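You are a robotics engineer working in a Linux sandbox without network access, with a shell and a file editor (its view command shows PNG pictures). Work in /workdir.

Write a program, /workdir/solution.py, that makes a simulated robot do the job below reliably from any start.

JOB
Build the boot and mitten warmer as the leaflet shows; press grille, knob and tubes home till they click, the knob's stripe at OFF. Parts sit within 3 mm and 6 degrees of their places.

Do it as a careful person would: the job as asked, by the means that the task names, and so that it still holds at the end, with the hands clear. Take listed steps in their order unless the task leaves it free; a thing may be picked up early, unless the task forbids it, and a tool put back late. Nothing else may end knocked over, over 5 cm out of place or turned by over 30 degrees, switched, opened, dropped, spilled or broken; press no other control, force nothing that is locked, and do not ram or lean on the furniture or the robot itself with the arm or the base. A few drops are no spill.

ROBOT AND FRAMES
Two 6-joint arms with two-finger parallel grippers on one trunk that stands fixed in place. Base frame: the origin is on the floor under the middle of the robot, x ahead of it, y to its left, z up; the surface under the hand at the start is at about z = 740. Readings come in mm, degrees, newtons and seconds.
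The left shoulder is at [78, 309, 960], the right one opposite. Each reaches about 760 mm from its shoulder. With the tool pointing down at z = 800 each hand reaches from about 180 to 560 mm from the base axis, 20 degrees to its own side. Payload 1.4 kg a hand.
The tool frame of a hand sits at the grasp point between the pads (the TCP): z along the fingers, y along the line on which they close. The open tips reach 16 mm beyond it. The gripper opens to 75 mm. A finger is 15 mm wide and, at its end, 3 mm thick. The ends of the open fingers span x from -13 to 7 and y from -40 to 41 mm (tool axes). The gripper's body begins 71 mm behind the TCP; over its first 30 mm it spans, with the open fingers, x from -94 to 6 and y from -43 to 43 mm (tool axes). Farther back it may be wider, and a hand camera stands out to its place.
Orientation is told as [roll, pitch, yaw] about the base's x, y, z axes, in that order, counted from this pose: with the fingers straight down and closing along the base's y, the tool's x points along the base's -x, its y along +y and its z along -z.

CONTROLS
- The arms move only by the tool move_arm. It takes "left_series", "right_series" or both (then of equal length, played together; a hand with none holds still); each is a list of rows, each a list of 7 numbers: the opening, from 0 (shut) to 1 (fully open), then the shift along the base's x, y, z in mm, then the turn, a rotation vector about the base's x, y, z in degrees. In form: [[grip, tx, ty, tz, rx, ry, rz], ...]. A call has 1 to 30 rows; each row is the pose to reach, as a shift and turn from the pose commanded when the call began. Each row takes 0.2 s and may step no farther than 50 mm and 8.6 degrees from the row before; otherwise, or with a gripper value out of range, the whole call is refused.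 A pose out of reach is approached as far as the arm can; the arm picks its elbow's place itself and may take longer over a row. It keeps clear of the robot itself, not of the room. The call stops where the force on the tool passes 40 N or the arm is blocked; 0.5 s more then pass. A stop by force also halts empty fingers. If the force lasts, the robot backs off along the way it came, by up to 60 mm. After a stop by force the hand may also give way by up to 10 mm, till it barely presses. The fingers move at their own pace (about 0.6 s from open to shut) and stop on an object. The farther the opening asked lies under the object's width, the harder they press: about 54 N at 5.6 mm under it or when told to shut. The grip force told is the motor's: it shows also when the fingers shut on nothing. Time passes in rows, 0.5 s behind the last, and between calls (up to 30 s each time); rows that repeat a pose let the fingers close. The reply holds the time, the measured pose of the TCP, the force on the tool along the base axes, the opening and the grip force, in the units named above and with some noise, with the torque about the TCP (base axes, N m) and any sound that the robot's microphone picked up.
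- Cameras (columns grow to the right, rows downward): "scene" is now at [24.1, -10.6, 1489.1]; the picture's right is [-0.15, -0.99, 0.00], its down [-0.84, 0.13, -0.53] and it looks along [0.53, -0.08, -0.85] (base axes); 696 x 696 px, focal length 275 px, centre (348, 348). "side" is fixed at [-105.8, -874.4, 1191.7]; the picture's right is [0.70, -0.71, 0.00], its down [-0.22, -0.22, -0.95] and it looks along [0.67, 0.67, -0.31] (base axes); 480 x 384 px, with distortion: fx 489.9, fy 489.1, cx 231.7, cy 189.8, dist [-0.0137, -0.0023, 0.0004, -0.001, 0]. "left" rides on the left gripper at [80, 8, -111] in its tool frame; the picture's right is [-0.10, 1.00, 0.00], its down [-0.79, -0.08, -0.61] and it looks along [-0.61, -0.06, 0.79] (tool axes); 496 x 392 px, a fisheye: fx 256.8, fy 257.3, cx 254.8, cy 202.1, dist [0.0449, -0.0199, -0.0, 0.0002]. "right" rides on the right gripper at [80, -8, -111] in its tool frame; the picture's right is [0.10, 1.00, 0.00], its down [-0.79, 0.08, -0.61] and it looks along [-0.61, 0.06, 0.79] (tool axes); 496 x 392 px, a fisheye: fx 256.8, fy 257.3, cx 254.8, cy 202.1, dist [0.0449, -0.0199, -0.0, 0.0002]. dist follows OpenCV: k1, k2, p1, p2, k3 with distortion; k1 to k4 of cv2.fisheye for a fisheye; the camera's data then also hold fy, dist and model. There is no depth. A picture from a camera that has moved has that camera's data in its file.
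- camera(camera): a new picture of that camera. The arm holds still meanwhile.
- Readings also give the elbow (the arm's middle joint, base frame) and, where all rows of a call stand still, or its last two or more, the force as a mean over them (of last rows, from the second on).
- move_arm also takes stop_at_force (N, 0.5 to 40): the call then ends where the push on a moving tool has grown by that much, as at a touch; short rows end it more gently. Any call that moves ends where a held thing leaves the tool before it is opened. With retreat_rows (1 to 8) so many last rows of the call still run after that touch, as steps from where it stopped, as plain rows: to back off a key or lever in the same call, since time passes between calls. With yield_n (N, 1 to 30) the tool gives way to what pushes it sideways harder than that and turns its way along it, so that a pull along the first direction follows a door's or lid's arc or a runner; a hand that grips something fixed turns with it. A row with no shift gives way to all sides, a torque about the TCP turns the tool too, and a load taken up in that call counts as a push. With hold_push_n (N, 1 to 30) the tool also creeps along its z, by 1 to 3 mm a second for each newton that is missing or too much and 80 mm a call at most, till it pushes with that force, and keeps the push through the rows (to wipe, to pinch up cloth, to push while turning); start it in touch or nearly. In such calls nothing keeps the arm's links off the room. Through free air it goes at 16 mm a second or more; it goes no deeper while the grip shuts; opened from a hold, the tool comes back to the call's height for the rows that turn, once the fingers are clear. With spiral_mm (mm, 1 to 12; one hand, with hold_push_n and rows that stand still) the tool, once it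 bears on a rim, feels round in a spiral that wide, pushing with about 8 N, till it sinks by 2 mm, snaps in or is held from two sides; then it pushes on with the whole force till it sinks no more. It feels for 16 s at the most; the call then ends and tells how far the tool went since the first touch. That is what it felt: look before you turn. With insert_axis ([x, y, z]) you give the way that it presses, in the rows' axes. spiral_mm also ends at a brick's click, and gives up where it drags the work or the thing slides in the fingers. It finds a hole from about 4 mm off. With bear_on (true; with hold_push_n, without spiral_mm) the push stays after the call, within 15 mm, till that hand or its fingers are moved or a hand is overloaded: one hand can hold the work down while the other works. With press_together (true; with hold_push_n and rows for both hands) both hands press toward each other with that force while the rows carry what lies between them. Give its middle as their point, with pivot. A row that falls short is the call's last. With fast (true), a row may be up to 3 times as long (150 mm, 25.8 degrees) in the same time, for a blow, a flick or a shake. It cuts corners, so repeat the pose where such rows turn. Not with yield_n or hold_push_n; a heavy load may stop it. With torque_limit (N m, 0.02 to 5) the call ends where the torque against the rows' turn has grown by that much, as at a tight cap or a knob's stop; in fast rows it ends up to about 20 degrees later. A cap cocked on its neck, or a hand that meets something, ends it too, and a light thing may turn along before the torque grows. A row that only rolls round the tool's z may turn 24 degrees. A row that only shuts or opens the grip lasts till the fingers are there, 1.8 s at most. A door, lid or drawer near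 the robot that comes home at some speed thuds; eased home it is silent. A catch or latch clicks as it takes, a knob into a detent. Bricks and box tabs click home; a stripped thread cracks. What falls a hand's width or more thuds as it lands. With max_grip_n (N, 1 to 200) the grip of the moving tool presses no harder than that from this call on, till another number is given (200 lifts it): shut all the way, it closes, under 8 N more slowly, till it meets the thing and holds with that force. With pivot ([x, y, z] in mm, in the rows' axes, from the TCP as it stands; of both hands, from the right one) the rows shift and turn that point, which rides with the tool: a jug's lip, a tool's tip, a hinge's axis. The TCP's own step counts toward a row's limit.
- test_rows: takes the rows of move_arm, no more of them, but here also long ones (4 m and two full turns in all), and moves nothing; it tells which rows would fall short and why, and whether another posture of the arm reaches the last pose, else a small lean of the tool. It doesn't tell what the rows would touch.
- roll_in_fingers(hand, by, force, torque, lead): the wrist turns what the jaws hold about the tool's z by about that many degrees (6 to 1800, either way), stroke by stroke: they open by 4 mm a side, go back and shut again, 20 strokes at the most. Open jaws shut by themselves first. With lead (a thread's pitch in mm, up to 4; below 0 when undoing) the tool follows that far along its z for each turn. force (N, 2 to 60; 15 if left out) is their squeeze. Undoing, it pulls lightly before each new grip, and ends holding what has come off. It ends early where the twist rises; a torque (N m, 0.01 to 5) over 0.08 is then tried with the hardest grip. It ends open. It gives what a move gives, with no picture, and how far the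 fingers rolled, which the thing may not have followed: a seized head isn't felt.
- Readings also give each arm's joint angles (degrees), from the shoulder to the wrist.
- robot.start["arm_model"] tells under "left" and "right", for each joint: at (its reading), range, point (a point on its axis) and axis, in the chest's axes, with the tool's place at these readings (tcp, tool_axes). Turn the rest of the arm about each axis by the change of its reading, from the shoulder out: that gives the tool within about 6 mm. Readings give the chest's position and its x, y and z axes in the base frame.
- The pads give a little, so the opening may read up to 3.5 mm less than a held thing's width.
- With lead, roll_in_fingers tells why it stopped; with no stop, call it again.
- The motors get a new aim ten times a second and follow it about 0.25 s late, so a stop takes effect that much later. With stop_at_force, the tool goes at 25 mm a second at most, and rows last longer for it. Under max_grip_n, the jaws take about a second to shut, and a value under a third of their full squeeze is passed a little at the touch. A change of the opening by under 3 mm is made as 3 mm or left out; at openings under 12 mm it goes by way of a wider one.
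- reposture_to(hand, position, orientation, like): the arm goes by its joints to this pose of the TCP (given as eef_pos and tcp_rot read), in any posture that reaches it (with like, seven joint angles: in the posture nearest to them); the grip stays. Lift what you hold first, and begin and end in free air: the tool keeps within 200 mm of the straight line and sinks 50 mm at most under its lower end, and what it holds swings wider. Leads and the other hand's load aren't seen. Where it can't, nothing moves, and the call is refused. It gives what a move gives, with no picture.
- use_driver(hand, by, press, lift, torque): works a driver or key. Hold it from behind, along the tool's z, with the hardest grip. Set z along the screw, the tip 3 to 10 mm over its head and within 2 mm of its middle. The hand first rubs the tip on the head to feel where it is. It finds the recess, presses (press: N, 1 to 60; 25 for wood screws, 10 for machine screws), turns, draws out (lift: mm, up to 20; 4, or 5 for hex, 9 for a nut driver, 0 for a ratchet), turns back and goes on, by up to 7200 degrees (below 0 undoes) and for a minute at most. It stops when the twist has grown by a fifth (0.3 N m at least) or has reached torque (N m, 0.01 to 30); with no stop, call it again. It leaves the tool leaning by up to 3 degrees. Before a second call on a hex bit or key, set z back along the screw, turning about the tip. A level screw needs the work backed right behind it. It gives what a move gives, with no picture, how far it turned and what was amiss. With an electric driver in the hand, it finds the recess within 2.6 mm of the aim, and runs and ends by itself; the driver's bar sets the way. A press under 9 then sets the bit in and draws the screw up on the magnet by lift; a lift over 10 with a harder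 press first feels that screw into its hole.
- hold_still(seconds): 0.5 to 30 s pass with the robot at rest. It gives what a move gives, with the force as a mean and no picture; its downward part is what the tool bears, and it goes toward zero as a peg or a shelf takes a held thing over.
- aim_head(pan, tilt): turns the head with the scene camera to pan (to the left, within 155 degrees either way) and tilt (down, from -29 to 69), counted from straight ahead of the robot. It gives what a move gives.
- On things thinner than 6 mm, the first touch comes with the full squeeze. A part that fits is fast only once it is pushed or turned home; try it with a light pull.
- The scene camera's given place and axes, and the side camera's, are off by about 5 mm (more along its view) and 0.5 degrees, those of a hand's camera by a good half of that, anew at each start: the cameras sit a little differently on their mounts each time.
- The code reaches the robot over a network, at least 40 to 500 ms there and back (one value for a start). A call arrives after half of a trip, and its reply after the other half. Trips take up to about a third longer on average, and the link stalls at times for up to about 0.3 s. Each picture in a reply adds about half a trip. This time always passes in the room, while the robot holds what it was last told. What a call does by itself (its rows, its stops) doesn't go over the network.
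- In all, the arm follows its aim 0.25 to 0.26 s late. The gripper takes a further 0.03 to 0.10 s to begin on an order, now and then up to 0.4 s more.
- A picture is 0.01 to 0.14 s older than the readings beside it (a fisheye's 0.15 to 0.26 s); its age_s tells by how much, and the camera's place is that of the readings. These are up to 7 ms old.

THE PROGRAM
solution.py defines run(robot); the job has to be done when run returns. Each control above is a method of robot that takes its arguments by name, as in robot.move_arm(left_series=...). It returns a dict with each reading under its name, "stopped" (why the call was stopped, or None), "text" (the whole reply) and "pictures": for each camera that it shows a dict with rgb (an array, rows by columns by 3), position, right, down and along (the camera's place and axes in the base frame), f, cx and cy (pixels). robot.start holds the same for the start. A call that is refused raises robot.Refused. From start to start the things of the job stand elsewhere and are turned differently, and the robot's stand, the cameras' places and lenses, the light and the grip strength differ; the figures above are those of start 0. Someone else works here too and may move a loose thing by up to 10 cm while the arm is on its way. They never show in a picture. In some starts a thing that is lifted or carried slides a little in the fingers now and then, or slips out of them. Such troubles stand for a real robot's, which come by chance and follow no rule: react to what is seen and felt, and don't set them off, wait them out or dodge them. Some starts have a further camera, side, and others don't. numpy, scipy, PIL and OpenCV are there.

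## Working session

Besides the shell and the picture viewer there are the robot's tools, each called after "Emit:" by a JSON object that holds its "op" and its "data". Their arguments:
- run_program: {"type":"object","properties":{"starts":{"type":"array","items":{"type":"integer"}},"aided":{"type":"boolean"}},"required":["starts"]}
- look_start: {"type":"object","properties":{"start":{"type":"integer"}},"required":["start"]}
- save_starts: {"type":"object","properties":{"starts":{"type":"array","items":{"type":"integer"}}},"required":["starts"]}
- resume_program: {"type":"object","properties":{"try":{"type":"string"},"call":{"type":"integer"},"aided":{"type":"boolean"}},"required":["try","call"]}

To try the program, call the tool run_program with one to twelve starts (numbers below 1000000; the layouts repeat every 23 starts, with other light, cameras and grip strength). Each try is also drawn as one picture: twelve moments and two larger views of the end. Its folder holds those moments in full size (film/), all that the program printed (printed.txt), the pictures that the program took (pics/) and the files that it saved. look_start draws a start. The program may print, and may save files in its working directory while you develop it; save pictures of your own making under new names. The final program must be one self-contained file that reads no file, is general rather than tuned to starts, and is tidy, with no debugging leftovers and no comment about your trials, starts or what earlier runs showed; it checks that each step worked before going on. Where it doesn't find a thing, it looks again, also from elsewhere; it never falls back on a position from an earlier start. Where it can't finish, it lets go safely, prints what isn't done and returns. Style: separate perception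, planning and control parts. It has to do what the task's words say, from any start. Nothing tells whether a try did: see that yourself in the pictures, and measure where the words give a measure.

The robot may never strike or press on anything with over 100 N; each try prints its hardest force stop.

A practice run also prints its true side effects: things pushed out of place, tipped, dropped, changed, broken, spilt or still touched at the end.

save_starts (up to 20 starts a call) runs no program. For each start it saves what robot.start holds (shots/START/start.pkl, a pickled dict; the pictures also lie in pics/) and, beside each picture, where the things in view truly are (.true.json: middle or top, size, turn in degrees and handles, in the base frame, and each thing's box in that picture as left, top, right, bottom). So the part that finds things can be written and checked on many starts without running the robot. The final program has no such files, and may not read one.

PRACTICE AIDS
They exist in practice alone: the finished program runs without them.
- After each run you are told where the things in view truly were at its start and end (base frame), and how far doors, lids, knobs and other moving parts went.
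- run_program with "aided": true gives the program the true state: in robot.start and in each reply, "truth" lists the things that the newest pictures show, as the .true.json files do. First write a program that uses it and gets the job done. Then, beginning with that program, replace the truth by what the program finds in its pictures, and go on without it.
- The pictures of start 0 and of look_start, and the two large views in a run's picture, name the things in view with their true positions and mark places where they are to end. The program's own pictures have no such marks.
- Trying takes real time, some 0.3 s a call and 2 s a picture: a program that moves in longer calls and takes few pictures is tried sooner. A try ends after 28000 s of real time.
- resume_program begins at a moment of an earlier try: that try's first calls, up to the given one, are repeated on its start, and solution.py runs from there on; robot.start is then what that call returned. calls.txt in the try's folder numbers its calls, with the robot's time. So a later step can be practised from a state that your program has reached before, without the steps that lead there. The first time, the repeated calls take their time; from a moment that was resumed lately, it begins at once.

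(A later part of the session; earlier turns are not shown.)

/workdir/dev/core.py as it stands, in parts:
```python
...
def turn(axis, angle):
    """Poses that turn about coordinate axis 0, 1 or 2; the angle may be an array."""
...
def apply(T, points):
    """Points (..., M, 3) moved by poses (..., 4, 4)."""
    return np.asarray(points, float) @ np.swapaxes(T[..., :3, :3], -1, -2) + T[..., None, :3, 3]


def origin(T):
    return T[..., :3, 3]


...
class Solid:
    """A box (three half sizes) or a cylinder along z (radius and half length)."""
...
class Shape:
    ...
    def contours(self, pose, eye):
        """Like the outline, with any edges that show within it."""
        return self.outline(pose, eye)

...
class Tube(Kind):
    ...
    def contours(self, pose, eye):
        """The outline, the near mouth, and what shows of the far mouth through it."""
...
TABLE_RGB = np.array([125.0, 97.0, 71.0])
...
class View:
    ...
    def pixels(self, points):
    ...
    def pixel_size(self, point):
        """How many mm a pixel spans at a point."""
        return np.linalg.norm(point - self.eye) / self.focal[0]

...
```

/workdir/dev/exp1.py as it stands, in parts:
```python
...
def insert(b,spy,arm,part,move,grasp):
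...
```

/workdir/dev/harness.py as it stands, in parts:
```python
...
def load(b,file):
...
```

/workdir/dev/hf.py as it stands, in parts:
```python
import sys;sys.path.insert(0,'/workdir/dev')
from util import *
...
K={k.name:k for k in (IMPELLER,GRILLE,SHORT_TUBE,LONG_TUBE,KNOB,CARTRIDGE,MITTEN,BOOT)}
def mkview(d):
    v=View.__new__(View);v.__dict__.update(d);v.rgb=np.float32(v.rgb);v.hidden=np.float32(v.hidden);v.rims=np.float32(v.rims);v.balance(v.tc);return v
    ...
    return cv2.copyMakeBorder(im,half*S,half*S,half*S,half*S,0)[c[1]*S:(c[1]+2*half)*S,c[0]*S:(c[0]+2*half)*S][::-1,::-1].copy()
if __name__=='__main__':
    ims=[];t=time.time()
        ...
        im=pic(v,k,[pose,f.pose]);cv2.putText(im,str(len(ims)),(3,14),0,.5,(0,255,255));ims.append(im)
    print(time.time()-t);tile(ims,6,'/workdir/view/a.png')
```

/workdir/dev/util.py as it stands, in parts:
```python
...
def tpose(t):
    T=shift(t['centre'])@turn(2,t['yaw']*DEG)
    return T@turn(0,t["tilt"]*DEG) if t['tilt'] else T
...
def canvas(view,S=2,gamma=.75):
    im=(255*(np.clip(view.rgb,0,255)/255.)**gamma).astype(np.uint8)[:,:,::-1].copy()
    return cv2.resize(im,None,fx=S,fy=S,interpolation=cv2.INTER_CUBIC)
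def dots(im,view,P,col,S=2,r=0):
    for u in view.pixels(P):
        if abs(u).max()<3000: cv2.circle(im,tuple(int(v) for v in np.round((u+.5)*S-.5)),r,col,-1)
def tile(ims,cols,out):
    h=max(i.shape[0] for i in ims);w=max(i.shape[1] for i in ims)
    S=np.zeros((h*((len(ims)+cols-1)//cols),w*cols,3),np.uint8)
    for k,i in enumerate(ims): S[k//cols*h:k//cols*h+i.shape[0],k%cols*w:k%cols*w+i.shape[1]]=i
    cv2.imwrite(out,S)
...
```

Emit:
{"op": "run_program", "data": {"starts": [23,24,25,32,34,39], "aided": true}}

```text
start 23: the program ran to its end; ended at 81 s after 37 calls; force stops 0; side effects: none; picture: runs/018_start23/film.png
truly, at the start (base frame, mm): blower base middle [537.0, -79.0, 773.0], turned -90.0 degrees; fan impeller middle [357.0, -56.0, 753.0], turned -165.0 degrees; charcoal cartridge middle [405.0, -191.0, 760.0], turned -70.0 degrees; charcoal cartridge middle [385.0, -381.0, 760.0], turned -78.0 degrees; boot nozzle middle [626.0, -543.0, 774.0], turned 49.0 degrees; mitten nozzle middle [349.0, -170.0, 779.0], turned 169.0 degrees; mitten nozzle middle [363.0, -309.0, 779.0], turned -132.0 degrees; boot nozzle middle [656.0, -292.0, 774.0], turned 177.0 degrees; long air tube middle [454.0, 302.0, 756.0], turned 141.0 degrees; short air tube middle [499.0, 181.0, 756.0], turned 0.0 degrees; short air tube middle [616.0, 150.0, 762.0], turned -134.0 degrees; long air tube middle [624.0, 281.0, 763.0], turned -64.0 degrees; fan grille middle [373.0, 263.0, 750.0], turned 155.0 degrees; timer knob middle [422.0, -127.0, 749.0], turned 102.0 degrees; tube board middle [552.0, 275.0, 753.0], turned -89.0 degrees; nozzle rack middle [550.0, -370.0, 749.0], turned -90.0 degrees
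truly, at the end (base frame, mm): blower base middle [537.0, -79.0, 773.0], turned -90.0 degrees; fan impeller middle [357.0, -56.0, 753.0], turned -165.0 degrees; charcoal cartridge middle [405.0, -191.0, 760.0], turned -70.0 degrees; charcoal cartridge middle [385.0, -381.0, 760.0], turned -78.0 degrees; boot nozzle middle [626.0, -543.0, 774.0], turned 49.0 degrees; mitten nozzle middle [349.0, -170.0, 779.0], turned 169.0 degrees; mitten nozzle middle [363.0, -309.0, 779.0], turned -132.0 degrees; boot nozzle middle [656.0, -292.0, 774.0], turned 177.0 degrees; long air tube middle [454.0, 302.0, 756.0], turned 141.0 degrees; short air tube middle [499.0, 181.0, 756.0], turned 0.0 degrees; short air tube middle [616.0, 150.0, 762.0], turned -134.0 degrees; long air tube middle [624.0, 281.0, 763.0], turned -64.0 degrees; fan grille middle [373.0, 263.0, 750.0], turned 155.0 degrees; timer knob middle [422.0, -127.0, 749.0], turned 102.0 degrees; tube board middle [552.0, 275.0, 753.0], turned -89.0 degrees; leaflet middle [845.0, 72.0, 873.0], turned -80.0 degrees
0.42 moved 1.9mm 0.1d surprise 2.9 
[ 25    56] measure: short tube True sup 0.96 vis 1.00 moved 0.8mm 0.1d [498.6 177.6 755. ] lean 91 ERR [ 0.6  0.2 -1. ] tilt est 89 true 90 
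[ 27    60] look: left base False  
[ 27    60] measure: long tube True sup 0.85 vis 0.94 moved 5.3mm 0.4d [622.6 280.2 761.8] lean 98 ERR [-0.7  3.2 -1.2] tilt est 82 true 83 
[ 27    60] measure: short tube True sup 0.81 vis 1.00 moved 4.7mm 0.2d [612.5 151.3 762.4] lean 78 ERR [-2.4  5.2  0.4] tilt est 78 true 81 
[ 27    60] measure: board True sup 1.00 vis 0.67 moved 2.6mm 0.3d [550.1 275.2 749.3] lean 0  
[ 27    60] close 136.68372892245236 [-0.4  0.7  0.6] 202.2733816787374
[ 29    62] look: left base False  
[ 29    62] measure: long tube True sup 0.68 vis 0.97 moved 2.0mm 1.0d [623.9 279.1 760.8] lean 98 ERR [ 0.6  2.1 -2.2] tilt est 82 true 83 
[ 29    62] close 166.56689040183196 [ 0.  -0.1  1. ] 202.4779214255798
[ 31    69] look: left base False  
[ 31    69] measure: long tube True sup 0.90 vis 1.00 moved 2.5mm 1.1d [622.3 280.9 761.1] lean 98 ERR [-1.1  3.9 -1.9] tilt est 82 true 83 
[ 33    72] look: left base False  
[ 33    72] measure: long tube True sup 0.95 vis 0.99 moved 2.9mm 5.3d [452.2 300.8 755.3] lean 92 ERR [-1.2  2.2 -0.7] tilt est 88 true 90 
[ 33    72] measure: grille True sup 0.83 vis 0.92 moved 3.0mm 0.0d [370.3 262.3 751. ] lean 0 ERR [-2.   2.4  1. ] tilt est 0 true 0 
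[ 33    72] measure: short tube True sup 0.88 vis 0.98 moved 2.8mm 1.5d [496.  178.6 755. ] lean 92 ERR [-2.   1.2 -1. ] tilt est 88 true 90 
[ 33    72] measure: long tube True sup 0.75 vis 0.85 moved 1.9mm 0.9d [621.4 279.2 760.9] lean 97 ERR [-1.9  2.2 -2.1] tilt est 83 true 83 
[ 33    72] measure: board True sup 1.00 vis 0.57 moved 2.9mm 2.9d [550.9 274.1 751.9] lean 3  
[ 33    72] close 136.7242287025416 [-0.3  0.3  0.9] 170.13315143973497
[ 35    77] look: left base False  
[ 35    77] measure: long tube True sup 0.77 vis 0.99 moved 2.5mm 2.4d [454.5 300.  755.1] lean 90 ERR [ 1.1  1.4 -0.9] tilt est 90 true 90 
[ 35    77] close 151.72720684101898 [-0.3  0.1  1. ] 175.14690615138292
[ 37    80] look: left base False  
[ 37    80] measure: long tube True sup 0.85 vis 1.00 moved 1.5mm 0.6d [453.8 299.1 754.2] lean 90 ERR [ 0.4  0.5 -1.8] tilt est 90 true 90 
[ 37    80] UNDONE ['impeller', 'grille', 'knob', 'cartridge', 'cartridge', 'short tube', 'short tube', 'mitten nozzle', 'mitten nozzle', 'long tube', 'long tube', 'boot nozzle', 'boot nozzle'] real 88s cpu 11s pics 18

start 24: the program ran to its end; ended at 82 s after 37 calls; force stops 0; side effects: none; picture: runs/018_start24/film.png
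truly, at the start (base frame, mm): blower base middle [430.0, 30.0, 773.0], turned -92.0 degrees; fan impeller middle [343.0, 259.0, 753.0], turned -88.0 degrees; charcoal cartridge middle [283.0, 69.0, 760.0], turned 166.0 degrees; charcoal cartridge middle [373.0, -385.0, 760.0], turned 162.0 degrees; boot nozzle middle [262.0, -109.0, 774.0], turned 38.0 degrees; mitten nozzle middle [333.0, -251.0, 779.0], turned -37.0 degrees; mitten nozzle middle [627.0, -382.0, 779.0], turned 115.0 degrees; boot nozzle middle [259.0, -14.0, 774.0], turned 123.0 degrees; long air tube middle [398.0, 431.0, 756.0], turned -26.0 degrees; short air tube middle [539.0, 299.0, 756.0], turned 174.0 degrees; short air tube middle [563.0, 238.0, 756.0], turned 127.0 degrees; long air tube middle [591.0, 359.0, 756.0], turned 36.0 degrees; fan grille middle [328.0, 378.0, 750.0], turned 100.0 degrees; timer knob middle [276.0, -346.0, 749.0], turned -165.0 degrees; nozzle rack middle [450.0, -270.0, 749.0], turned -90.0 degrees; tube board middle [495.0, 368.0, 753.0], turned -97.0 degrees
truly, at the end (base frame, mm): blower base middle [430.0, 30.0, 773.0], turned -92.0 degrees; fan impeller middle [343.0, 259.0, 753.0], turned -88.0 degrees; charcoal cartridge middle [283.0, 69.0, 760.0], turned 166.0 degrees; charcoal cartridge middle [373.0, -385.0, 760.0], turned 162.0 degrees; boot nozzle middle [262.0, -109.0, 774.0], turned 38.0 degrees; mitten nozzle middle [333.0, -251.0, 779.0], turned -37.0 degrees; mitten nozzle middle [627.0, -382.0, 779.0], turned 115.0 degrees; boot nozzle middle [259.0, -14.0, 774.0], turned 123.0 degrees; long air tube middle [398.0, 431.0, 756.0], turned -26.0 degrees; short air tube middle [539.0, 299.0, 756.0], turned 174.0 degrees; short air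 tube middle [563.0, 238.0, 756.0], turned 127.0 degrees; long air tube middle [591.0, 359.0, 756.0], turned 36.0 degrees; fan grille middle [328.0, 378.0, 750.0], turned 100.0 degrees; timer knob middle [276.0, -346.0, 749.0], turned -165.0 degrees; tube board middle [495.0, 368.0, 753.0], turned -97.0 degrees; nozzle rack middle [450.0, -270.0, 749.0], turned -90.0 degrees
 tilt est 90 true 90 
[ 23    55] close 153.11703900001956 [-0.6  0.   0.8] 193.34239395179907
[ 25    58] look: left base False  
[ 25    58] measure: short tube True sup 0.96 vis 0.62 moved 1.4mm 0.6d [534.1 289.7 754.1] lean 90 ERR [-2.6  0.6 -1.9] tilt est 90 true 90 
[ 27    61] look: left base True sup 0.99 vis 0.50 moved 0.9mm 0.2d surprise 1.2 
[ 27    61] measure: long tube True sup 0.77 vis 1.00 moved 2.2mm 0.7d [586.6 349.8 756. ] lean 90 ERR [-2.8  1.3  0. ] tilt est 90 true 90 
[ 27    61] measure: short tube True sup 0.88 vis 0.42 moved 1.3mm 0.4d [535.4 289.5 754.4] lean 90 ERR [-1.3  0.4 -1.6] tilt est 90 true 90 
[ 27    61] measure: short tube True sup 0.90 vis 0.43 moved 2.1mm 0.4d [560.3 228.8 754.8] lean 90 ERR [ 0.2  1.  -1.2] tilt est 90 true 90 
[ 27    61] measure: board True sup 1.00 vis 0.72 moved 1.5mm 0.2d [490.7 358.5 750.3] lean 0  
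[ 27    61] close 138.08122940699346 [-0.5 -0.4  0.8] 181.930356513329
[ 29    65] look: left base False  
[ 29    65] measure: long tube True sup 0.80 vis 1.00 moved 2.4mm 1.2d [587.5 351.2 754.3] lean 90 ERR [-1.9  2.7 -1.7] tilt est 90 true 90 
[ 29    65] close 138.09740383921545 [-0.6 -0.5  0.6] 192.45860405359434
[ 31    66] look: left base False  
[ 31    66] measure: long tube True sup 0.74 vis 1.00 moved 0.9mm 1.5d [586.8 350.9 754.9] lean 90 ERR [-2.5  2.3 -1.1] tilt est 90 true 90 
[ 33    72] look: left base False  
[ 33    72] measure: long tube True sup 0.80 vis 0.98 moved 4.4mm 1.7d [390.7 424.2 756.2] lean 89 ERR [-6.4  1.6  0.2] tilt est 89 true 90 
[ 33    72] measure: grille True sup 1.00 vis 0.80 moved 2.8mm 0.0d [322.1 370.5 750.7] lean 0 ERR [-4.5  0.2  0.7] tilt est 0 true 0 
[ 33    72] measure: board True sup 0.95 vis 0.62 moved 3.6mm 0.9d [490.1 361.8 749.1] lean 1  
[ 33    72] close 138.05322036288828 [-0.3  0.1  1. ] 155.18813952480508
[ 35    75] look: left base False  
[ 35    75] measure: long tube True sup 0.73 vis 0.99 moved 3.3mm 0.9d [393.7 423.3 755.3] lean 90 ERR [-3.4  0.8 -0.7] tilt est 90 true 90 
[ 35    75] close 137.91343776828322 [ 0.2 -0.2  1. ] 171.081312260352
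[ 37    81] look: left base False  
[ 37    81] measure: long tube True sup 0.62 vis 1.00 moved 1.7mm 0.8d [393.5 421.7 755.7] lean 90 ERR [-3.6 -0.8 -0.3] tilt est 90 true 90 
[ 37    81] UNDONE ['impeller', 'grille', 'knob', 'cartridge', 'cartridge', 'short tube', 'short tube', 'mitten nozzle', 'mitten nozzle', 'long tube', 'long tube', 'boot nozzle', 'boot nozzle'] real 106s cpu 13s pics 18

start 25: the program ran to its end; ended at 90 s after 40 calls; force stops 0; side effects: none; picture: runs/018_start25/film.png
truly, at the start (base frame, mm): blower base middle [504.0, -13.0, 773.0], turned 168.0 degrees; fan impeller middle [439.0, 157.0, 753.0], turned -172.0 degrees; charcoal cartridge middle [359.0, -155.0, 760.0], turned -6.0 degrees; charcoal cartridge middle [281.0, -91.0, 760.0], turned -115.0 degrees; boot nozzle middle [671.0, -284.0, 774.0], turned 39.0 degrees; mitten nozzle middle [366.0, -315.0, 779.0], turned -125.0 degrees; mitten nozzle middle [588.0, -373.0, 779.0], turned -121.0 degrees; boot nozzle middle [350.0, -244.0, 774.0], turned -83.0 degrees; long air tube middle [581.0, 445.0, 765.0], turned -124.0 degrees; short air tube middle [473.0, 407.0, 768.0], turned 100.0 degrees; short air tube middle [401.0, 256.0, 756.0], turned -167.0 degrees; long air tube middle [592.0, 381.0, 762.0], turned -102.0 degrees; fan grille middle [357.0, 253.0, 750.0], turned 88.0 degrees; timer knob middle [415.0, -246.0, 749.0], turned 47.0 degrees; tube board middle [502.0, 412.0, 753.0], turned -116.0 degrees; nozzle rack middle [500.0, -270.0, 749.0], turned -90.0 degrees
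truly, at the end (base frame, mm): blower base middle [504.0, -13.0, 773.0], turned 168.0 degrees; fan impeller middle [439.0, 157.0, 753.0], turned -172.0 degrees; charcoal cartridge middle [359.0, -155.0, 760.0], turned -6.0 degrees; charcoal cartridge middle [281.0, -91.0, 760.0], turned -115.0 degrees; boot nozzle middle [671.0, -284.0, 774.0], turned 39.0 degrees; mitten nozzle middle [366.0, -315.0, 779.0], turned -125.0 degrees; mitten nozzle middle [588.0, -373.0, 779.0], turned -121.0 degrees; boot nozzle middle [350.0, -244.0, 774.0], turned -83.0 degrees; long air tube middle [581.0, 445.0, 765.0], turned -124.0 degrees; short air tube middle [473.0, 407.0, 768.0], turned 100.0 degrees; short air tube middle [401.0, 256.0, 756.0], turned -167.0 degrees; long air tube middle [592.0, 381.0, 762.0], turned -102.0 degrees; fan grille middle [357.0, 253.0, 750.0], turned 88.0 degrees; timer knob middle [415.0, -246.0, 749.0], turned 47.0 degrees; tube board middle [502.0, 412.0, 753.0], turned -116.0 degrees
    64] look: left base False  
[ 27    64] measure: long tube True sup 0.82 vis 1.00 moved 2.8mm 1.5d [593.5 377.7 764.3] lean 84 ERR [4.  2.3 2.3] tilt est 84 true 85 
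[ 29    66] look: left base False  
[ 29    66] measure: short tube True sup 0.98 vis 1.00 moved 17.2mm 2.2d [480.7 401.9 770.6] lean 89 ERR [10.1  0.5  2.6] tilt est 89 true 90 
[ 29    66] measure: long tube True sup 0.95 vis 1.00 moved 12.6mm 3.1d [588.6 439.7 772.6] lean 83 ERR [10.   0.3  7.6] tilt est 83 true 82 
[ 29    66] measure: long tube True sup 0.64 vis 0.70 moved 11.3mm 0.2d [598.9 373.8 773.5] lean 84 ERR [ 9.3 -1.6 11.5] tilt est 84 true 85 
[ 29    66] measure: board True sup 0.90 vis 0.50 moved 13.0mm 0.0d [488.6 361.4 747.5] lean 0  
[ 29    66] close 133.87886827471536 [ 0.  -0.1  1. ] 167.29430452508052
[ 32    75] look: left base False  
[ 32    75] measure: short tube True sup 0.95 vis 1.00 moved 10.3mm 0.3d [471.6 404.4 766.4] lean 89 ERR [ 1.   3.  -1.6] tilt est 89 true 90 
[ 32    75] close 133.8645159606983 [ 0.1 -0.6  0.8] 168.2350270831468
[ 34    79] look: left base False  
[ 34    79] measure: short tube True sup 0.92 vis 0.88 moved 0.5mm 1.3d [471.7 404.5 766. ] lean 90 ERR [ 1.2  3.1 -2. ] tilt est 90 true 90 
[ 36    83] look: left base False  
[ 36    83] measure: long tube True sup 0.82 vis 1.00 moved 10.9mm 2.8d [579.5 442.  767. ] lean 80 ERR [0.9 2.6 2. ] tilt est 80 true 82 
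[ 36    83] measure: short tube True sup 0.96 vis 0.39 moved 1.3mm 0.5d [471.7 403.3 766.5] lean 90 ERR [ 1.1  1.8 -1.5] tilt est 90 true 90 
[ 36    83] measure: long tube True sup 0.87 vis 0.98 moved 11.6mm 4.6d [591.9 379.5 766.2] lean 79 ERR [2.3 4.1 4.2] tilt est 79 true 85 
[ 36    83] measure: board True sup 0.70 vis 0.57 moved 10.9mm 0.0d [478.1 364.3 747.4] lean 0  
[ 36    83] close 133.8324355471499 [-0.4 -0.7  0.7] 190.36878742283756
[ 38    88] look: left base False  
[ 38    88] measure: long tube True sup 0.87 vis 0.87 moved 2.4mm 1.5d [579.7 442.4 764.7] lean 82 ERR [ 1.1  2.9 -0.3] tilt est 82 true 82 
[ 38    88] close 133.82920001518957 [-0.4 -0.7  0.5] 197.16126518388967
[ 40    89] look: left base False  
[ 40    89] measure: long tube True sup 0.97 vis 0.60 moved 0.8mm 0.4d [579.4 441.8 765.1] lean 82 ERR [0.8 2.4 0.1] tilt est 82 true 82 
[ 40    89] UNDONE ['impeller', 'grille', 'knob', 'cartridge', 'cartridge', 'short tube', 'short tube', 'mitten nozzle', 'mitten nozzle', 'long tube', 'long tube', 'boot nozzle', 'boot nozzle'] real 109s cpu 13s pics 18

start 32: the program ran to its end; ended at 97 s after 39 calls; force stops 0; side effects: none; picture: runs/018_start32/film.png
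truly, at the start (base frame, mm): blower base middle [547.0, -76.0, 773.0], turned -93.0 degrees; fan impeller middle [408.0, -107.0, 753.0], turned -18.0 degrees; charcoal cartridge middle [722.0, -227.0, 760.0], turned -108.0 degrees; charcoal cartridge middle [450.0, -487.0, 760.0], turned -6.0 degrees; boot nozzle middle [474.0, -382.0, 774.0], turned -150.0 degrees; mitten nozzle middle [453.0, -292.0, 779.0], turned 48.0 degrees; mitten nozzle middle [386.0, -396.0, 779.0], turned -75.0 degrees; boot nozzle middle [794.0, -370.0, 774.0], turned 26.0 degrees; long air tube middle [495.0, 311.0, 756.0], turned 23.0 degrees; short air tube middle [538.0, 194.0, 763.0], turned -74.0 degrees; short air tube middle [513.0, 132.0, 756.0], turned 54.0 degrees; long air tube middle [617.0, 302.0, 768.0], turned 63.0 degrees; fan grille middle [411.0, 195.0, 750.0], turned -44.0 degrees; timer knob middle [460.0, -540.0, 749.0], turned 45.0 degrees; nozzle rack middle [600.0, -370.0, 749.0], turned -90.0 degrees; tube board middle [600.0, 245.0, 753.0], turned -94.0 degrees
truly, at the end (base frame, mm): blower base middle [547.0, -76.0, 773.0], turned -93.0 degrees; fan impeller middle [408.0, -107.0, 753.0], turned -18.0 degrees; charcoal cartridge middle [722.0, -227.0, 760.0], turned -108.0 degrees; charcoal cartridge middle [450.0, -487.0, 760.0], turned -6.0 degrees; boot nozzle middle [474.0, -382.0, 774.0], turned -150.0 degrees; mitten nozzle middle [453.0, -292.0, 779.0], turned 48.0 degrees; mitten nozzle middle [386.0, -396.0, 779.0], turned -75.0 degrees; boot nozzle middle [794.0, -370.0, 774.0], turned 26.0 degrees; long air tube middle [495.0, 311.0, 756.0], turned 23.0 degrees; short air tube middle [538.0, 194.0, 763.0], turned -74.0 degrees; short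 air tube middle [513.0, 132.0, 756.0], turned 54.0 degrees; long air tube middle [617.0, 302.0, 768.0], turned 63.0 degrees; fan grille middle [411.0, 195.0, 750.0], turned -44.0 degrees; timer knob middle [460.0, -540.0, 749.0], turned 45.0 degrees; tube board middle [600.0, 245.0, 753.0], turned -94.0 degrees; leaflet middle [853.0, 53.0, 873.0], turned -82.0 degrees
ube True sup 0.95 vis 1.00 moved 2.5mm 0.6d [537.  189.7 761.6] lean 80 ERR [ 0.6 -2.1 -1.4] tilt est 80 true 100 
[ 29    74] look: left base False  
[ 29    74] measure: long tube True sup 0.87 vis 1.00 moved 16.4mm 2.0d [615.9 300.5 766.4] lean 91 ERR [ 0.6  0.7 -1.6] tilt est 89 true 90 
[ 29    74] measure: short tube False  [537.  189.7 761.6] lean 80 ERR [ 0.6 -2.1 -1.4] tilt est 80 true 100 
[ 29    74] measure: long tube True sup 0.94 vis 1.00 moved 4.1mm 0.6d [493.9 309.6 756.5] lean 90 ERR [0.6 0.8 0.5] tilt est 90 true 90 
[ 29    74] measure: board True sup 1.00 vis 0.52 moved 5.4mm 0.2d [600.9 244.8 746.8] lean 0  
[ 29    74] close 148.70080603890509 [0.1 0.1 1. ] 162.58523563236994
[ 31    77] look: left base True sup 0.98 vis 0.41 moved 1.9mm 0.3d surprise 2.1 
[ 31    77] measure: long tube True sup 0.92 vis 1.00 moved 2.1mm 1.2d [615.  298.7 766.3] lean 92 ERR [-0.3 -1.1 -1.7] tilt est 88 true 90 
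[ 31    77] close 133.74525438359643 [-0.4 -0.6  0.7] 192.37833385143176
[ 33    84] look: left base False  
[ 33    84] measure: long tube True sup 0.94 vis 0.91 moved 2.5mm 2.3d [614.8 301.2 766.6] lean 90 ERR [-0.5  1.4 -1.4] tilt est 90 true 90 
[ 35    88] look: left base True sup 1.00 vis 0.23 moved 3.4mm 0.3d surprise 2.7 
[ 35    88] measure: long tube True sup 0.99 vis 1.00 moved 1.6mm 0.5d [494.5 308.2 756.3] lean 89 ERR [ 1.2 -0.6  0.3] tilt est 89 true 90 
[ 35    88] measure: short tube True sup 0.97 vis 1.00 moved 0.8mm 0.8d [537.6 189.7 761.1] lean 80 ERR [ 1.3 -2.2 -1.9] tilt est 80 true 100 
[ 35    88] measure: long tube True sup 0.85 vis 0.79 moved 2.7mm 1.0d [616.  299.2 767.8] lean 89 ERR [ 0.6 -0.7 -0.2] tilt est 89 true 90 
[ 35    88] measure: board True sup 0.78 vis 0.65 moved 5.7mm 0.9d [600.1 242.2 751.7] lean 1  
[ 35    88] close 148.73655755035205 [-0.3 -0.1  1. ] 162.99959622780585
[ 37    90] look: left base False  
[ 37    90] measure: long tube True sup 0.98 vis 1.00 moved 1.4mm 1.5d [495.1 309.5 756.2] lean 88 ERR [1.8 0.7 0.2] tilt est 88 true 90 
[ 37    90] close 133.73980320863666 [-0.4 -0.1  0.9] 163.85524416017833
[ 39    96] look: left base False  
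[ 39    96] measure: long tube True sup 1.00 vis 1.00 moved 0.8mm 1.2d [494.4 309.4 755.9] lean 88 ERR [ 1.1  0.5 -0.1] tilt est 88 true 90 
[ 39    96] UNDONE ['impeller', 'grille', 'knob', 'cartridge', 'cartridge', 'short tube', 'short tube', 'mitten nozzle', 'mitten nozzle', 'long tube', 'long tube', 'boot nozzle', 'boot nozzle'] real 100s cpu 11s pics 19

start 34: the program ran to its end; ended at 80 s after 41 calls; force stops 0; side effects: none; picture: runs/018_start34/film.png
truly, at the start (base frame, mm): blower base middle [664.0, -9.0, 773.0], turned 107.0 degrees; fan impeller middle [426.0, 179.0, 753.0], turned 24.0 degrees; charcoal cartridge middle [384.0, 83.0, 760.0], turned 28.0 degrees; charcoal cartridge middle [476.0, -115.0, 760.0], turned -79.0 degrees; boot nozzle middle [462.0, -262.0, 774.0], turned -73.0 degrees; mitten nozzle middle [409.0, -325.0, 779.0], turned 85.0 degrees; mitten nozzle middle [436.0, -408.0, 779.0], turned -37.0 degrees; boot nozzle middle [707.0, -360.0, 774.0], turned -130.0 degrees; long air tube middle [654.0, 551.0, 756.0], turned -45.0 degrees; short air tube middle [549.0, 324.0, 756.0], turned 24.0 degrees; short air tube middle [509.0, 198.0, 756.0], turned 7.0 degrees; long air tube middle [571.0, 421.0, 756.0], turned -158.0 degrees; fan grille middle [449.0, 315.0, 750.0], turned 70.0 degrees; timer knob middle [526.0, -402.0, 749.0], turned 161.0 degrees; nozzle rack middle [600.0, -320.0, 749.0], turned -90.0 degrees
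truly, at the end (base frame, mm): blower base middle [664.0, -9.0, 773.0], turned 107.0 degrees; fan impeller middle [426.0, 179.0, 753.0], turned 24.0 degrees; charcoal cartridge middle [384.0, 83.0, 760.0], turned 28.0 degrees; charcoal cartridge middle [476.0, -115.0, 760.0], turned -79.0 degrees; boot nozzle middle [462.0, -262.0, 774.0], turned -73.0 degrees; mitten nozzle middle [409.0, -325.0, 779.0], turned 85.0 degrees; mitten nozzle middle [436.0, -408.0, 779.0], turned -37.0 degrees; boot nozzle middle [707.0, -360.0, 774.0], turned -130.0 degrees; long air tube middle [654.0, 551.0, 756.0], turned -45.0 degrees; short air tube middle [549.0, 324.0, 756.0], turned 24.0 degrees; short air tube middle [509.0, 198.0, 756.0], turned 7.0 degrees; long air tube middle [571.0, 421.0, 756.0], turned -158.0 degrees; fan grille middle [449.0, 315.0, 750.0], turned 70.0 degrees; timer knob middle [526.0, -402.0, 749.0], turned 161.0 degrees; tube board middle [677.0, 328.0, 753.0], turned -104.0 degrees
 sup 1.00 vis 0.56 moved 0.6mm 0.2d surprise 1.4 
[ 27    52] measure: short tube True sup 0.97 vis 1.00 moved 2.8mm 0.3d [540.5 320.3 753.8] lean 90 ERR [ 1.6 -0.2 -2.2] tilt est 90 true 90 
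[ 27    52] close 136.4762051683496 [-0.5 -0.4  0.8] 192.52097831508962
[ 29    58] look: left base False  
[ 29    58] measure: short tube True sup 0.96 vis 1.00 moved 1.3mm 0.2d [540.6 321.5 753.4] lean 90 ERR [ 1.7  1.1 -2.6] tilt est 90 true 90 
[ 31    62] look: left base True sup 1.00 vis 0.22 moved 5.7mm 0.7d surprise 3.6 
[ 31    62] measure: long tube True sup 0.90 vis 1.00 moved 1.3mm 2.1d [564.5 416.8 755.6] lean 91 ERR [ 2.8 -0.5 -0.4] tilt est 89 true 90 
[ 31    62] measure: short tube True sup 0.80 vis 0.60 moved 2.1mm 0.8d [541.6 320.  754.3] lean 90 ERR [ 2.8 -0.4 -1.7] tilt est 90 true 90 
[ 31    62] measure: long tube True sup 0.91 vis 1.00 moved 1.5mm 0.6d [647.2 544.7 758.5] lean 90 ERR [ 1.6 -2.   2.5] tilt est 90 true 90 
[ 31    62] measure: board True sup 0.95 vis 0.48 moved 7.9mm 2.6d [676.5 321.6 748.7] lean 3  
[ 31    62] close 136.4919069920747 [-0.6 -0.2  0.8] 173.34888414902912
[ 33    65] look: left base False  
[ 33    65] measure: long tube True sup 0.96 vis 1.00 moved 1.2mm 0.8d [564.2 416.6 754.5] lean 91 ERR [ 2.6 -0.7 -1.5] tilt est 89 true 90 
[ 33    65] close 136.50564025664954 [-0.7 -0.2  0.6] 185.82070546369292
[ 35    67] look: left base False  
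[ 35    67] measure: long tube True sup 0.89 vis 1.00 moved 1.2mm 0.5d [564.4 417.1 755.6] lean 91 ERR [ 2.8 -0.2 -0.4] tilt est 89 true 90 
[ 37    72] look: left base False  
[ 37    72] measure: long tube True sup 0.91 vis 1.00 moved 4.8mm 0.5d [648.2 546.6 754.2] lean 90 ERR [ 2.5 -0.  -1.8] tilt est 90 true 90 
[ 37    72] measure: board False  [676.5 321.6 748.7] lean 3  
[ 37    72] close 136.4742991998009 [-0.7  0.2  0.7] 220.7270211150713
[ 39    75] look: left base False  
[ 39    75] measure: long tube True sup 0.96 vis 1.00 moved 1.9mm 0.5d [649.9 545.8 753.9] lean 89 ERR [ 4.2 -0.8 -2.1] tilt est 89 true 90 
[ 39    75] close 136.47510350224044 [-0.7  0.3  0.6] 223.7947898799022
[ 41    80] look: left base False  
[ 41    80] measure: long tube True sup 0.94 vis 1.00 moved 3.8mm 0.5d [649.6 542.1 753.1] lean 90 ERR [ 4.  -4.5 -2.9] tilt est 90 true 90 
[ 41    80] UNDONE ['impeller', 'grille', 'knob', 'cartridge', 'cartridge', 'short tube', 'short tube', 'mitten nozzle', 'mitten nozzle', 'long tube', 'long tube', 'boot nozzle', 'boot nozzle'] real 100s cpu 10s pics 20

start 39: the program ran to its end; ended at 88 s after 43 calls; force stops 0; side effects: none; picture: runs/018_start39/film.png
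truly, at the start (base frame, mm): blower base middle [565.0, -71.0, 773.0], turned 1.0 degrees; fan impeller middle [377.0, 75.0, 753.0], turned 103.0 degrees; charcoal cartridge middle [366.0, -75.0, 760.0], turned -96.0 degrees; charcoal cartridge middle [358.0, -353.0, 760.0], turned 130.0 degrees; boot nozzle middle [435.0, -433.0, 774.0], turned -151.0 degrees; mitten nozzle middle [569.0, -189.0, 779.0], turned -61.0 degrees; mitten nozzle middle [501.0, -212.0, 779.0], turned 30.0 degrees; boot nozzle middle [430.0, -257.0, 774.0], turned -119.0 degrees; long air tube middle [771.0, 236.0, 756.0], turned -58.0 degrees; short air tube middle [548.0, 219.0, 763.0], turned 147.0 degrees; short air tube middle [698.0, 57.0, 756.0], turned 147.0 degrees; long air tube middle [544.0, 269.0, 762.0], turned -104.0 degrees; fan grille middle [443.0, 364.0, 750.0], turned 98.0 degrees; timer knob middle [721.0, -369.0, 749.0], turned 64.0 degrees; nozzle rack middle [550.0, -370.0, 749.0], turned -90.0 degrees; tube board middle [630.0, 254.0, 753.0], turned -111.0 degrees
truly, at the end (base frame, mm): blower base middle [538.0, -84.0, 773.0], turned 1.0 degrees; fan impeller middle [377.0, 75.0, 753.0], turned 103.0 degrees; charcoal cartridge middle [366.0, -75.0, 760.0], turned -96.0 degrees; charcoal cartridge middle [358.0, -353.0, 760.0], turned 130.0 degrees; boot nozzle middle [435.0, -433.0, 774.0], turned -151.0 degrees; mitten nozzle middle [569.0, -189.0, 779.0], turned -61.0 degrees; mitten nozzle middle [501.0, -212.0, 779.0], turned 30.0 degrees; boot nozzle middle [430.0, -257.0, 774.0], turned -119.0 degrees; long air tube middle [771.0, 236.0, 756.0], turned -58.0 degrees; short air tube middle [548.0, 219.0, 763.0], turned 147.0 degrees; short air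 tube middle [698.0, 57.0, 756.0], turned 147.0 degrees; long air tube middle [544.0, 269.0, 762.0], turned -104.0 degrees; fan grille middle [443.0, 364.0, 750.0], turned 98.0 degrees; timer knob middle [721.0, -369.0, 749.0], turned 64.0 degrees; tube board middle [630.0, 254.0, 753.0], turned -111.0 degrees
 
[ 27    58] measure: board True sup 1.00 vis 0.57 moved 3.5mm 0.2d [616.5 244.4 751.9] lean 0  
[ 27    58] close 156.43202641351502 [-0.2  0.4  0.9] 179.98589772854646
[ 29    61] look: left base False  
[ 29    61] measure: short tube True sup 0.95 vis 0.97 moved 7.9mm 0.4d [536.1 208.3 762.6] lean 81 ERR [ 0.8 -0.2 -0.4] tilt est 81 true 99 
[ 29    61] close 141.43470952127677 [-0.2  0.5  0.8] 186.13948984527795
[ 31    64] look: left base False  
[ 31    64] measure: short tube True sup 0.97 vis 0.93 moved 1.6mm 0.5d [534.9 209.  761.8] lean 81 ERR [-0.4  0.4 -1.2] tilt est 81 true 99 
[ 33    68] look: left base False  
[ 33    68] measure: long tube True sup 0.69 vis 1.00 moved 5.2mm 1.6d [759.5 225.2 756.3] lean 92 ERR [1.  2.5 0.3] tilt est 88 true 90 
[ 33    68] measure: board True sup 0.98 vis 0.53 moved 1.2mm 0.2d [617.2 245.2 751.5] lean 0  
[ 33    68] close 186.4173466959079 [-0.6  0.7  0.4] 274.9902524594592
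[ 35    71] look: left base False  
[ 35    71] measure: long tube True sup 0.81 vis 1.00 moved 2.2mm 2.2d [758.2 224.5 758. ] lean 90 ERR [-0.3  1.8  2. ] tilt est 90 true 90 
[ 35    71] close 156.4356210197016 [-0.8  0.5  0.3] 280.0657742251085
[ 37    74] look: left base False  
[ 37    74] measure: long tube True sup 0.81 vis 1.00 moved 2.9mm 1.2d [757.  221.9 758.7] lean 90 ERR [-1.5 -0.8  2.7] tilt est 90 true 90 
[ 39    80] look: left base False  
[ 39    80] measure: long tube True sup 0.97 vis 0.97 moved 1.7mm 0.2d [530.1 257.9 763.7] lean 96 ERR [-1.9 -0.7  1.7] tilt est 84 true 96 
[ 39    80] measure: short tube True sup 0.95 vis 0.79 moved 1.9mm 0.6d [533.7 207.8 762.7] lean 81 ERR [-1.6 -0.7 -0.3] tilt est 81 true 99 
[ 39    80] measure: board True sup 0.99 vis 0.70 moved 2.1mm 1.2d [617.  243.6 752.8] lean 1  
[ 39    80] close 141.44483105062042 [-0.1 -0.1  1. ] 172.9575544355229
[ 41    86] look: left base False  
[ 41    86] measure: long tube True sup 0.87 vis 0.99 moved 2.6mm 1.0d [531.6 259.9 763.5] lean 95 ERR [-0.3  1.4  1.5] tilt est 85 true 96 
[ 41    86] close 156.43180815336117 [-0.   0.1  1. ] 171.97040623466864
[ 43    88] look: left base False  
[ 43    88] measure: long tube True sup 0.74 vis 1.00 moved 0.2mm 0.1d [531.4 260.  763.4] lean 95 ERR [-0.5  1.4  1.4] tilt est 85 true 96 
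[ 43    88] UNDONE ['impeller', 'grille', 'knob', 'cartridge', 'cartridge', 'short tube', 'short tube', 'mitten nozzle', 'mitten nozzle', 'long tube', 'long tube', 'boot nozzle', 'boot nozzle'] real 111s cpu 11s pics 21
```

```bash
cd /workdir; grep "look:" runs/018_start39/printed.txt | head -9; cat > dev/tb.py <<'E'
import sys;sys.path.insert(0,'/workdir/dev')
from util import *
from hf import mkview,K
def tubecases(pattern='018*'):
    out=[]
    for f in sorted(glob.glob(f'/workdir/runs/{pattern}/tubes.pkl')):
        for tag,n,name,d,pose,solids,c in pickle.load(open(f,'rb')):
            t=min(c,key=lambda t:np.linalg.norm(origin(pose)-t['centre']))
            if tpose(t)[:3,2]@pose[:3,2]<0: pose=pose@turn(0,np.pi)
            out.append((f.split('/')[-2][-2:],tag,n,K[name],mkview(d),pose,[Solid(*s) for s in solids]))
    return out
def endpic(v,k,pose,S=5,half=26,mark=None):
    im=canvas(v,S,.7);r=[]
    if mark is not None:
        for T,col in mark: dots(im,v,k.contours(T,v.eye)[0],col,S)
    im=cv2.copyMakeBorder(im,half*S*2,half*S*2,half*S*2,half*S*2,0)
    for e in (-1,1):
        u=v.pixels(apply(pose,[[0,0,e*(k.length/2-3)]]))[0];h=int(half*.58/v.pixel_size(origin(pose))*1.25)
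        x,y=((u+2*half)*S).astype(int)
        r.append(cv2.resize(im[max(y-h*S,0):y+h*S,max(x-h*S,0):x+h*S],(200,200),interpolation=cv2.INTER_AREA))
    return np.hstack(r)
if __name__=='__main__':
    C=tubecases();print(len(C));ims=[]
    for run,tag,n,k,v,pose,solids in C[int(sys.argv[1]):int(sys.argv[2])]:
        im=endpic(v,k,pose);cv2.putText(im,f'{run} {n} {tag}',(3,14),0,.5,(0,255,255));ims.append(im)
    tile(ims,3,'/workdir/view/a.png')
E
python dev/tb.py 0 24
```

```text
[  3     5]  look: scene base True sup 1.00 vis 1.00 moved 7.9mm 0.7d surprise 2.2 
[  5    15]  look: left base True sup 0.99 vis 0.98 moved 8.5mm 5.3d surprise 1.5 
[  7    19]  look: left base True sup 0.98 vis 0.87 moved 7.7mm 1.1d surprise 2.0 
[  9    24]  look: left base False  
[ 11    26]  look: left base False  
[ 13    28]  look: left base False sup 0.45 vis 0.94 moved 40.2mm 3.7d 
[ 15    34]  look: left base True sup 1.00 vis 0.82 moved 2.9mm 1.5d surprise 0.7 
[ 17    38]  look: left base True sup 1.00 vis 0.88 moved 1.0mm 0.4d surprise 1.3 
[ 19    41]  look: left base True sup 0.98 vis 0.97 moved 3.8mm 0.4d surprise 2.4 
72
```

View /workdir/view/a.png

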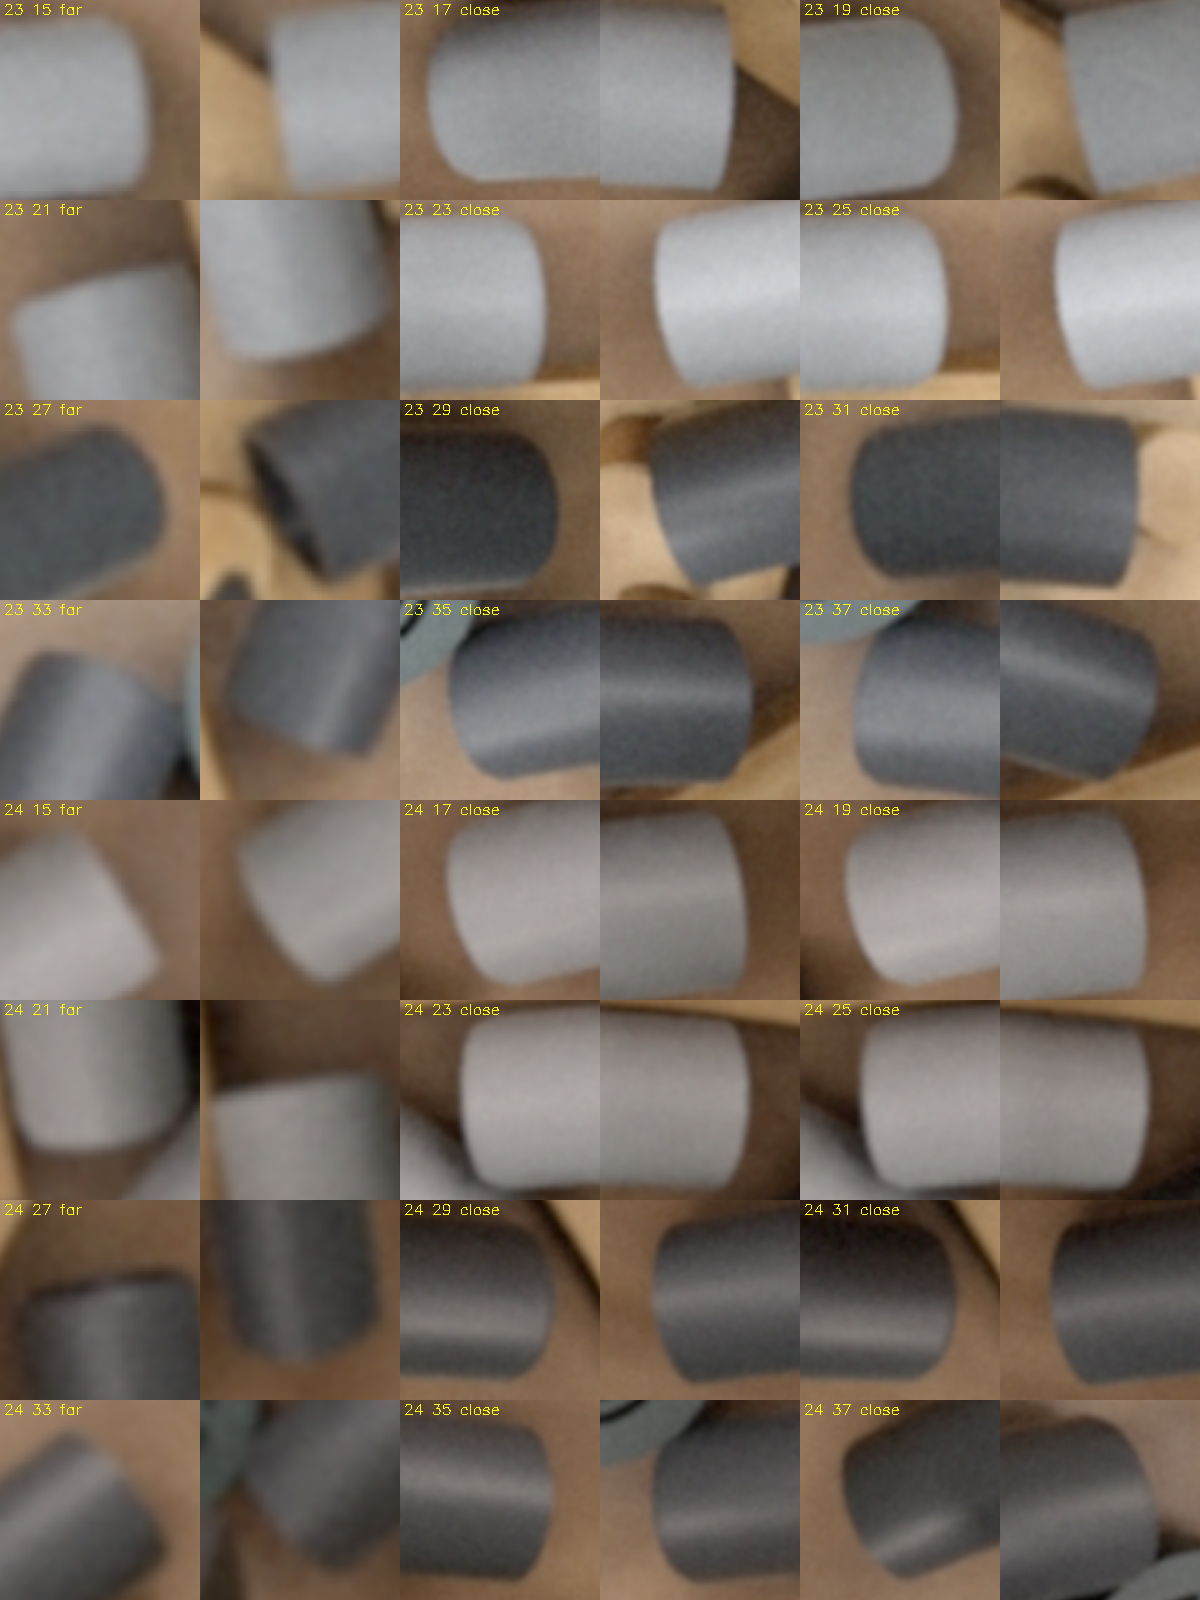

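```bash
cd /workdir; cat > dev/tb2.py <<'E'
import sys;sys.path.insert(0,'/workdir/dev')
from tb import *
C=tubecases();ims=[]
for run,tag,n,k,v,pose,solids in [c for c in C if c[1]=='close'][::2][:24]:
    b=v.rgb*np.float32(TABLE_RGB/v.tc);c=(b[...,0]-b[...,2])
    v.rgb=np.repeat(((c+15)*3.2).clip(0,255)[...,None],3,2)
    im=endpic(v,k,pose,half=30);cv2.putText(im,f'{run} {n} {tag}',(3,14),0,.5,(0,255,255));ims.append(im)
tile(ims,3,'/workdir/view/a.png')
E
python dev/tb2.py
```

```text
(no output)
```

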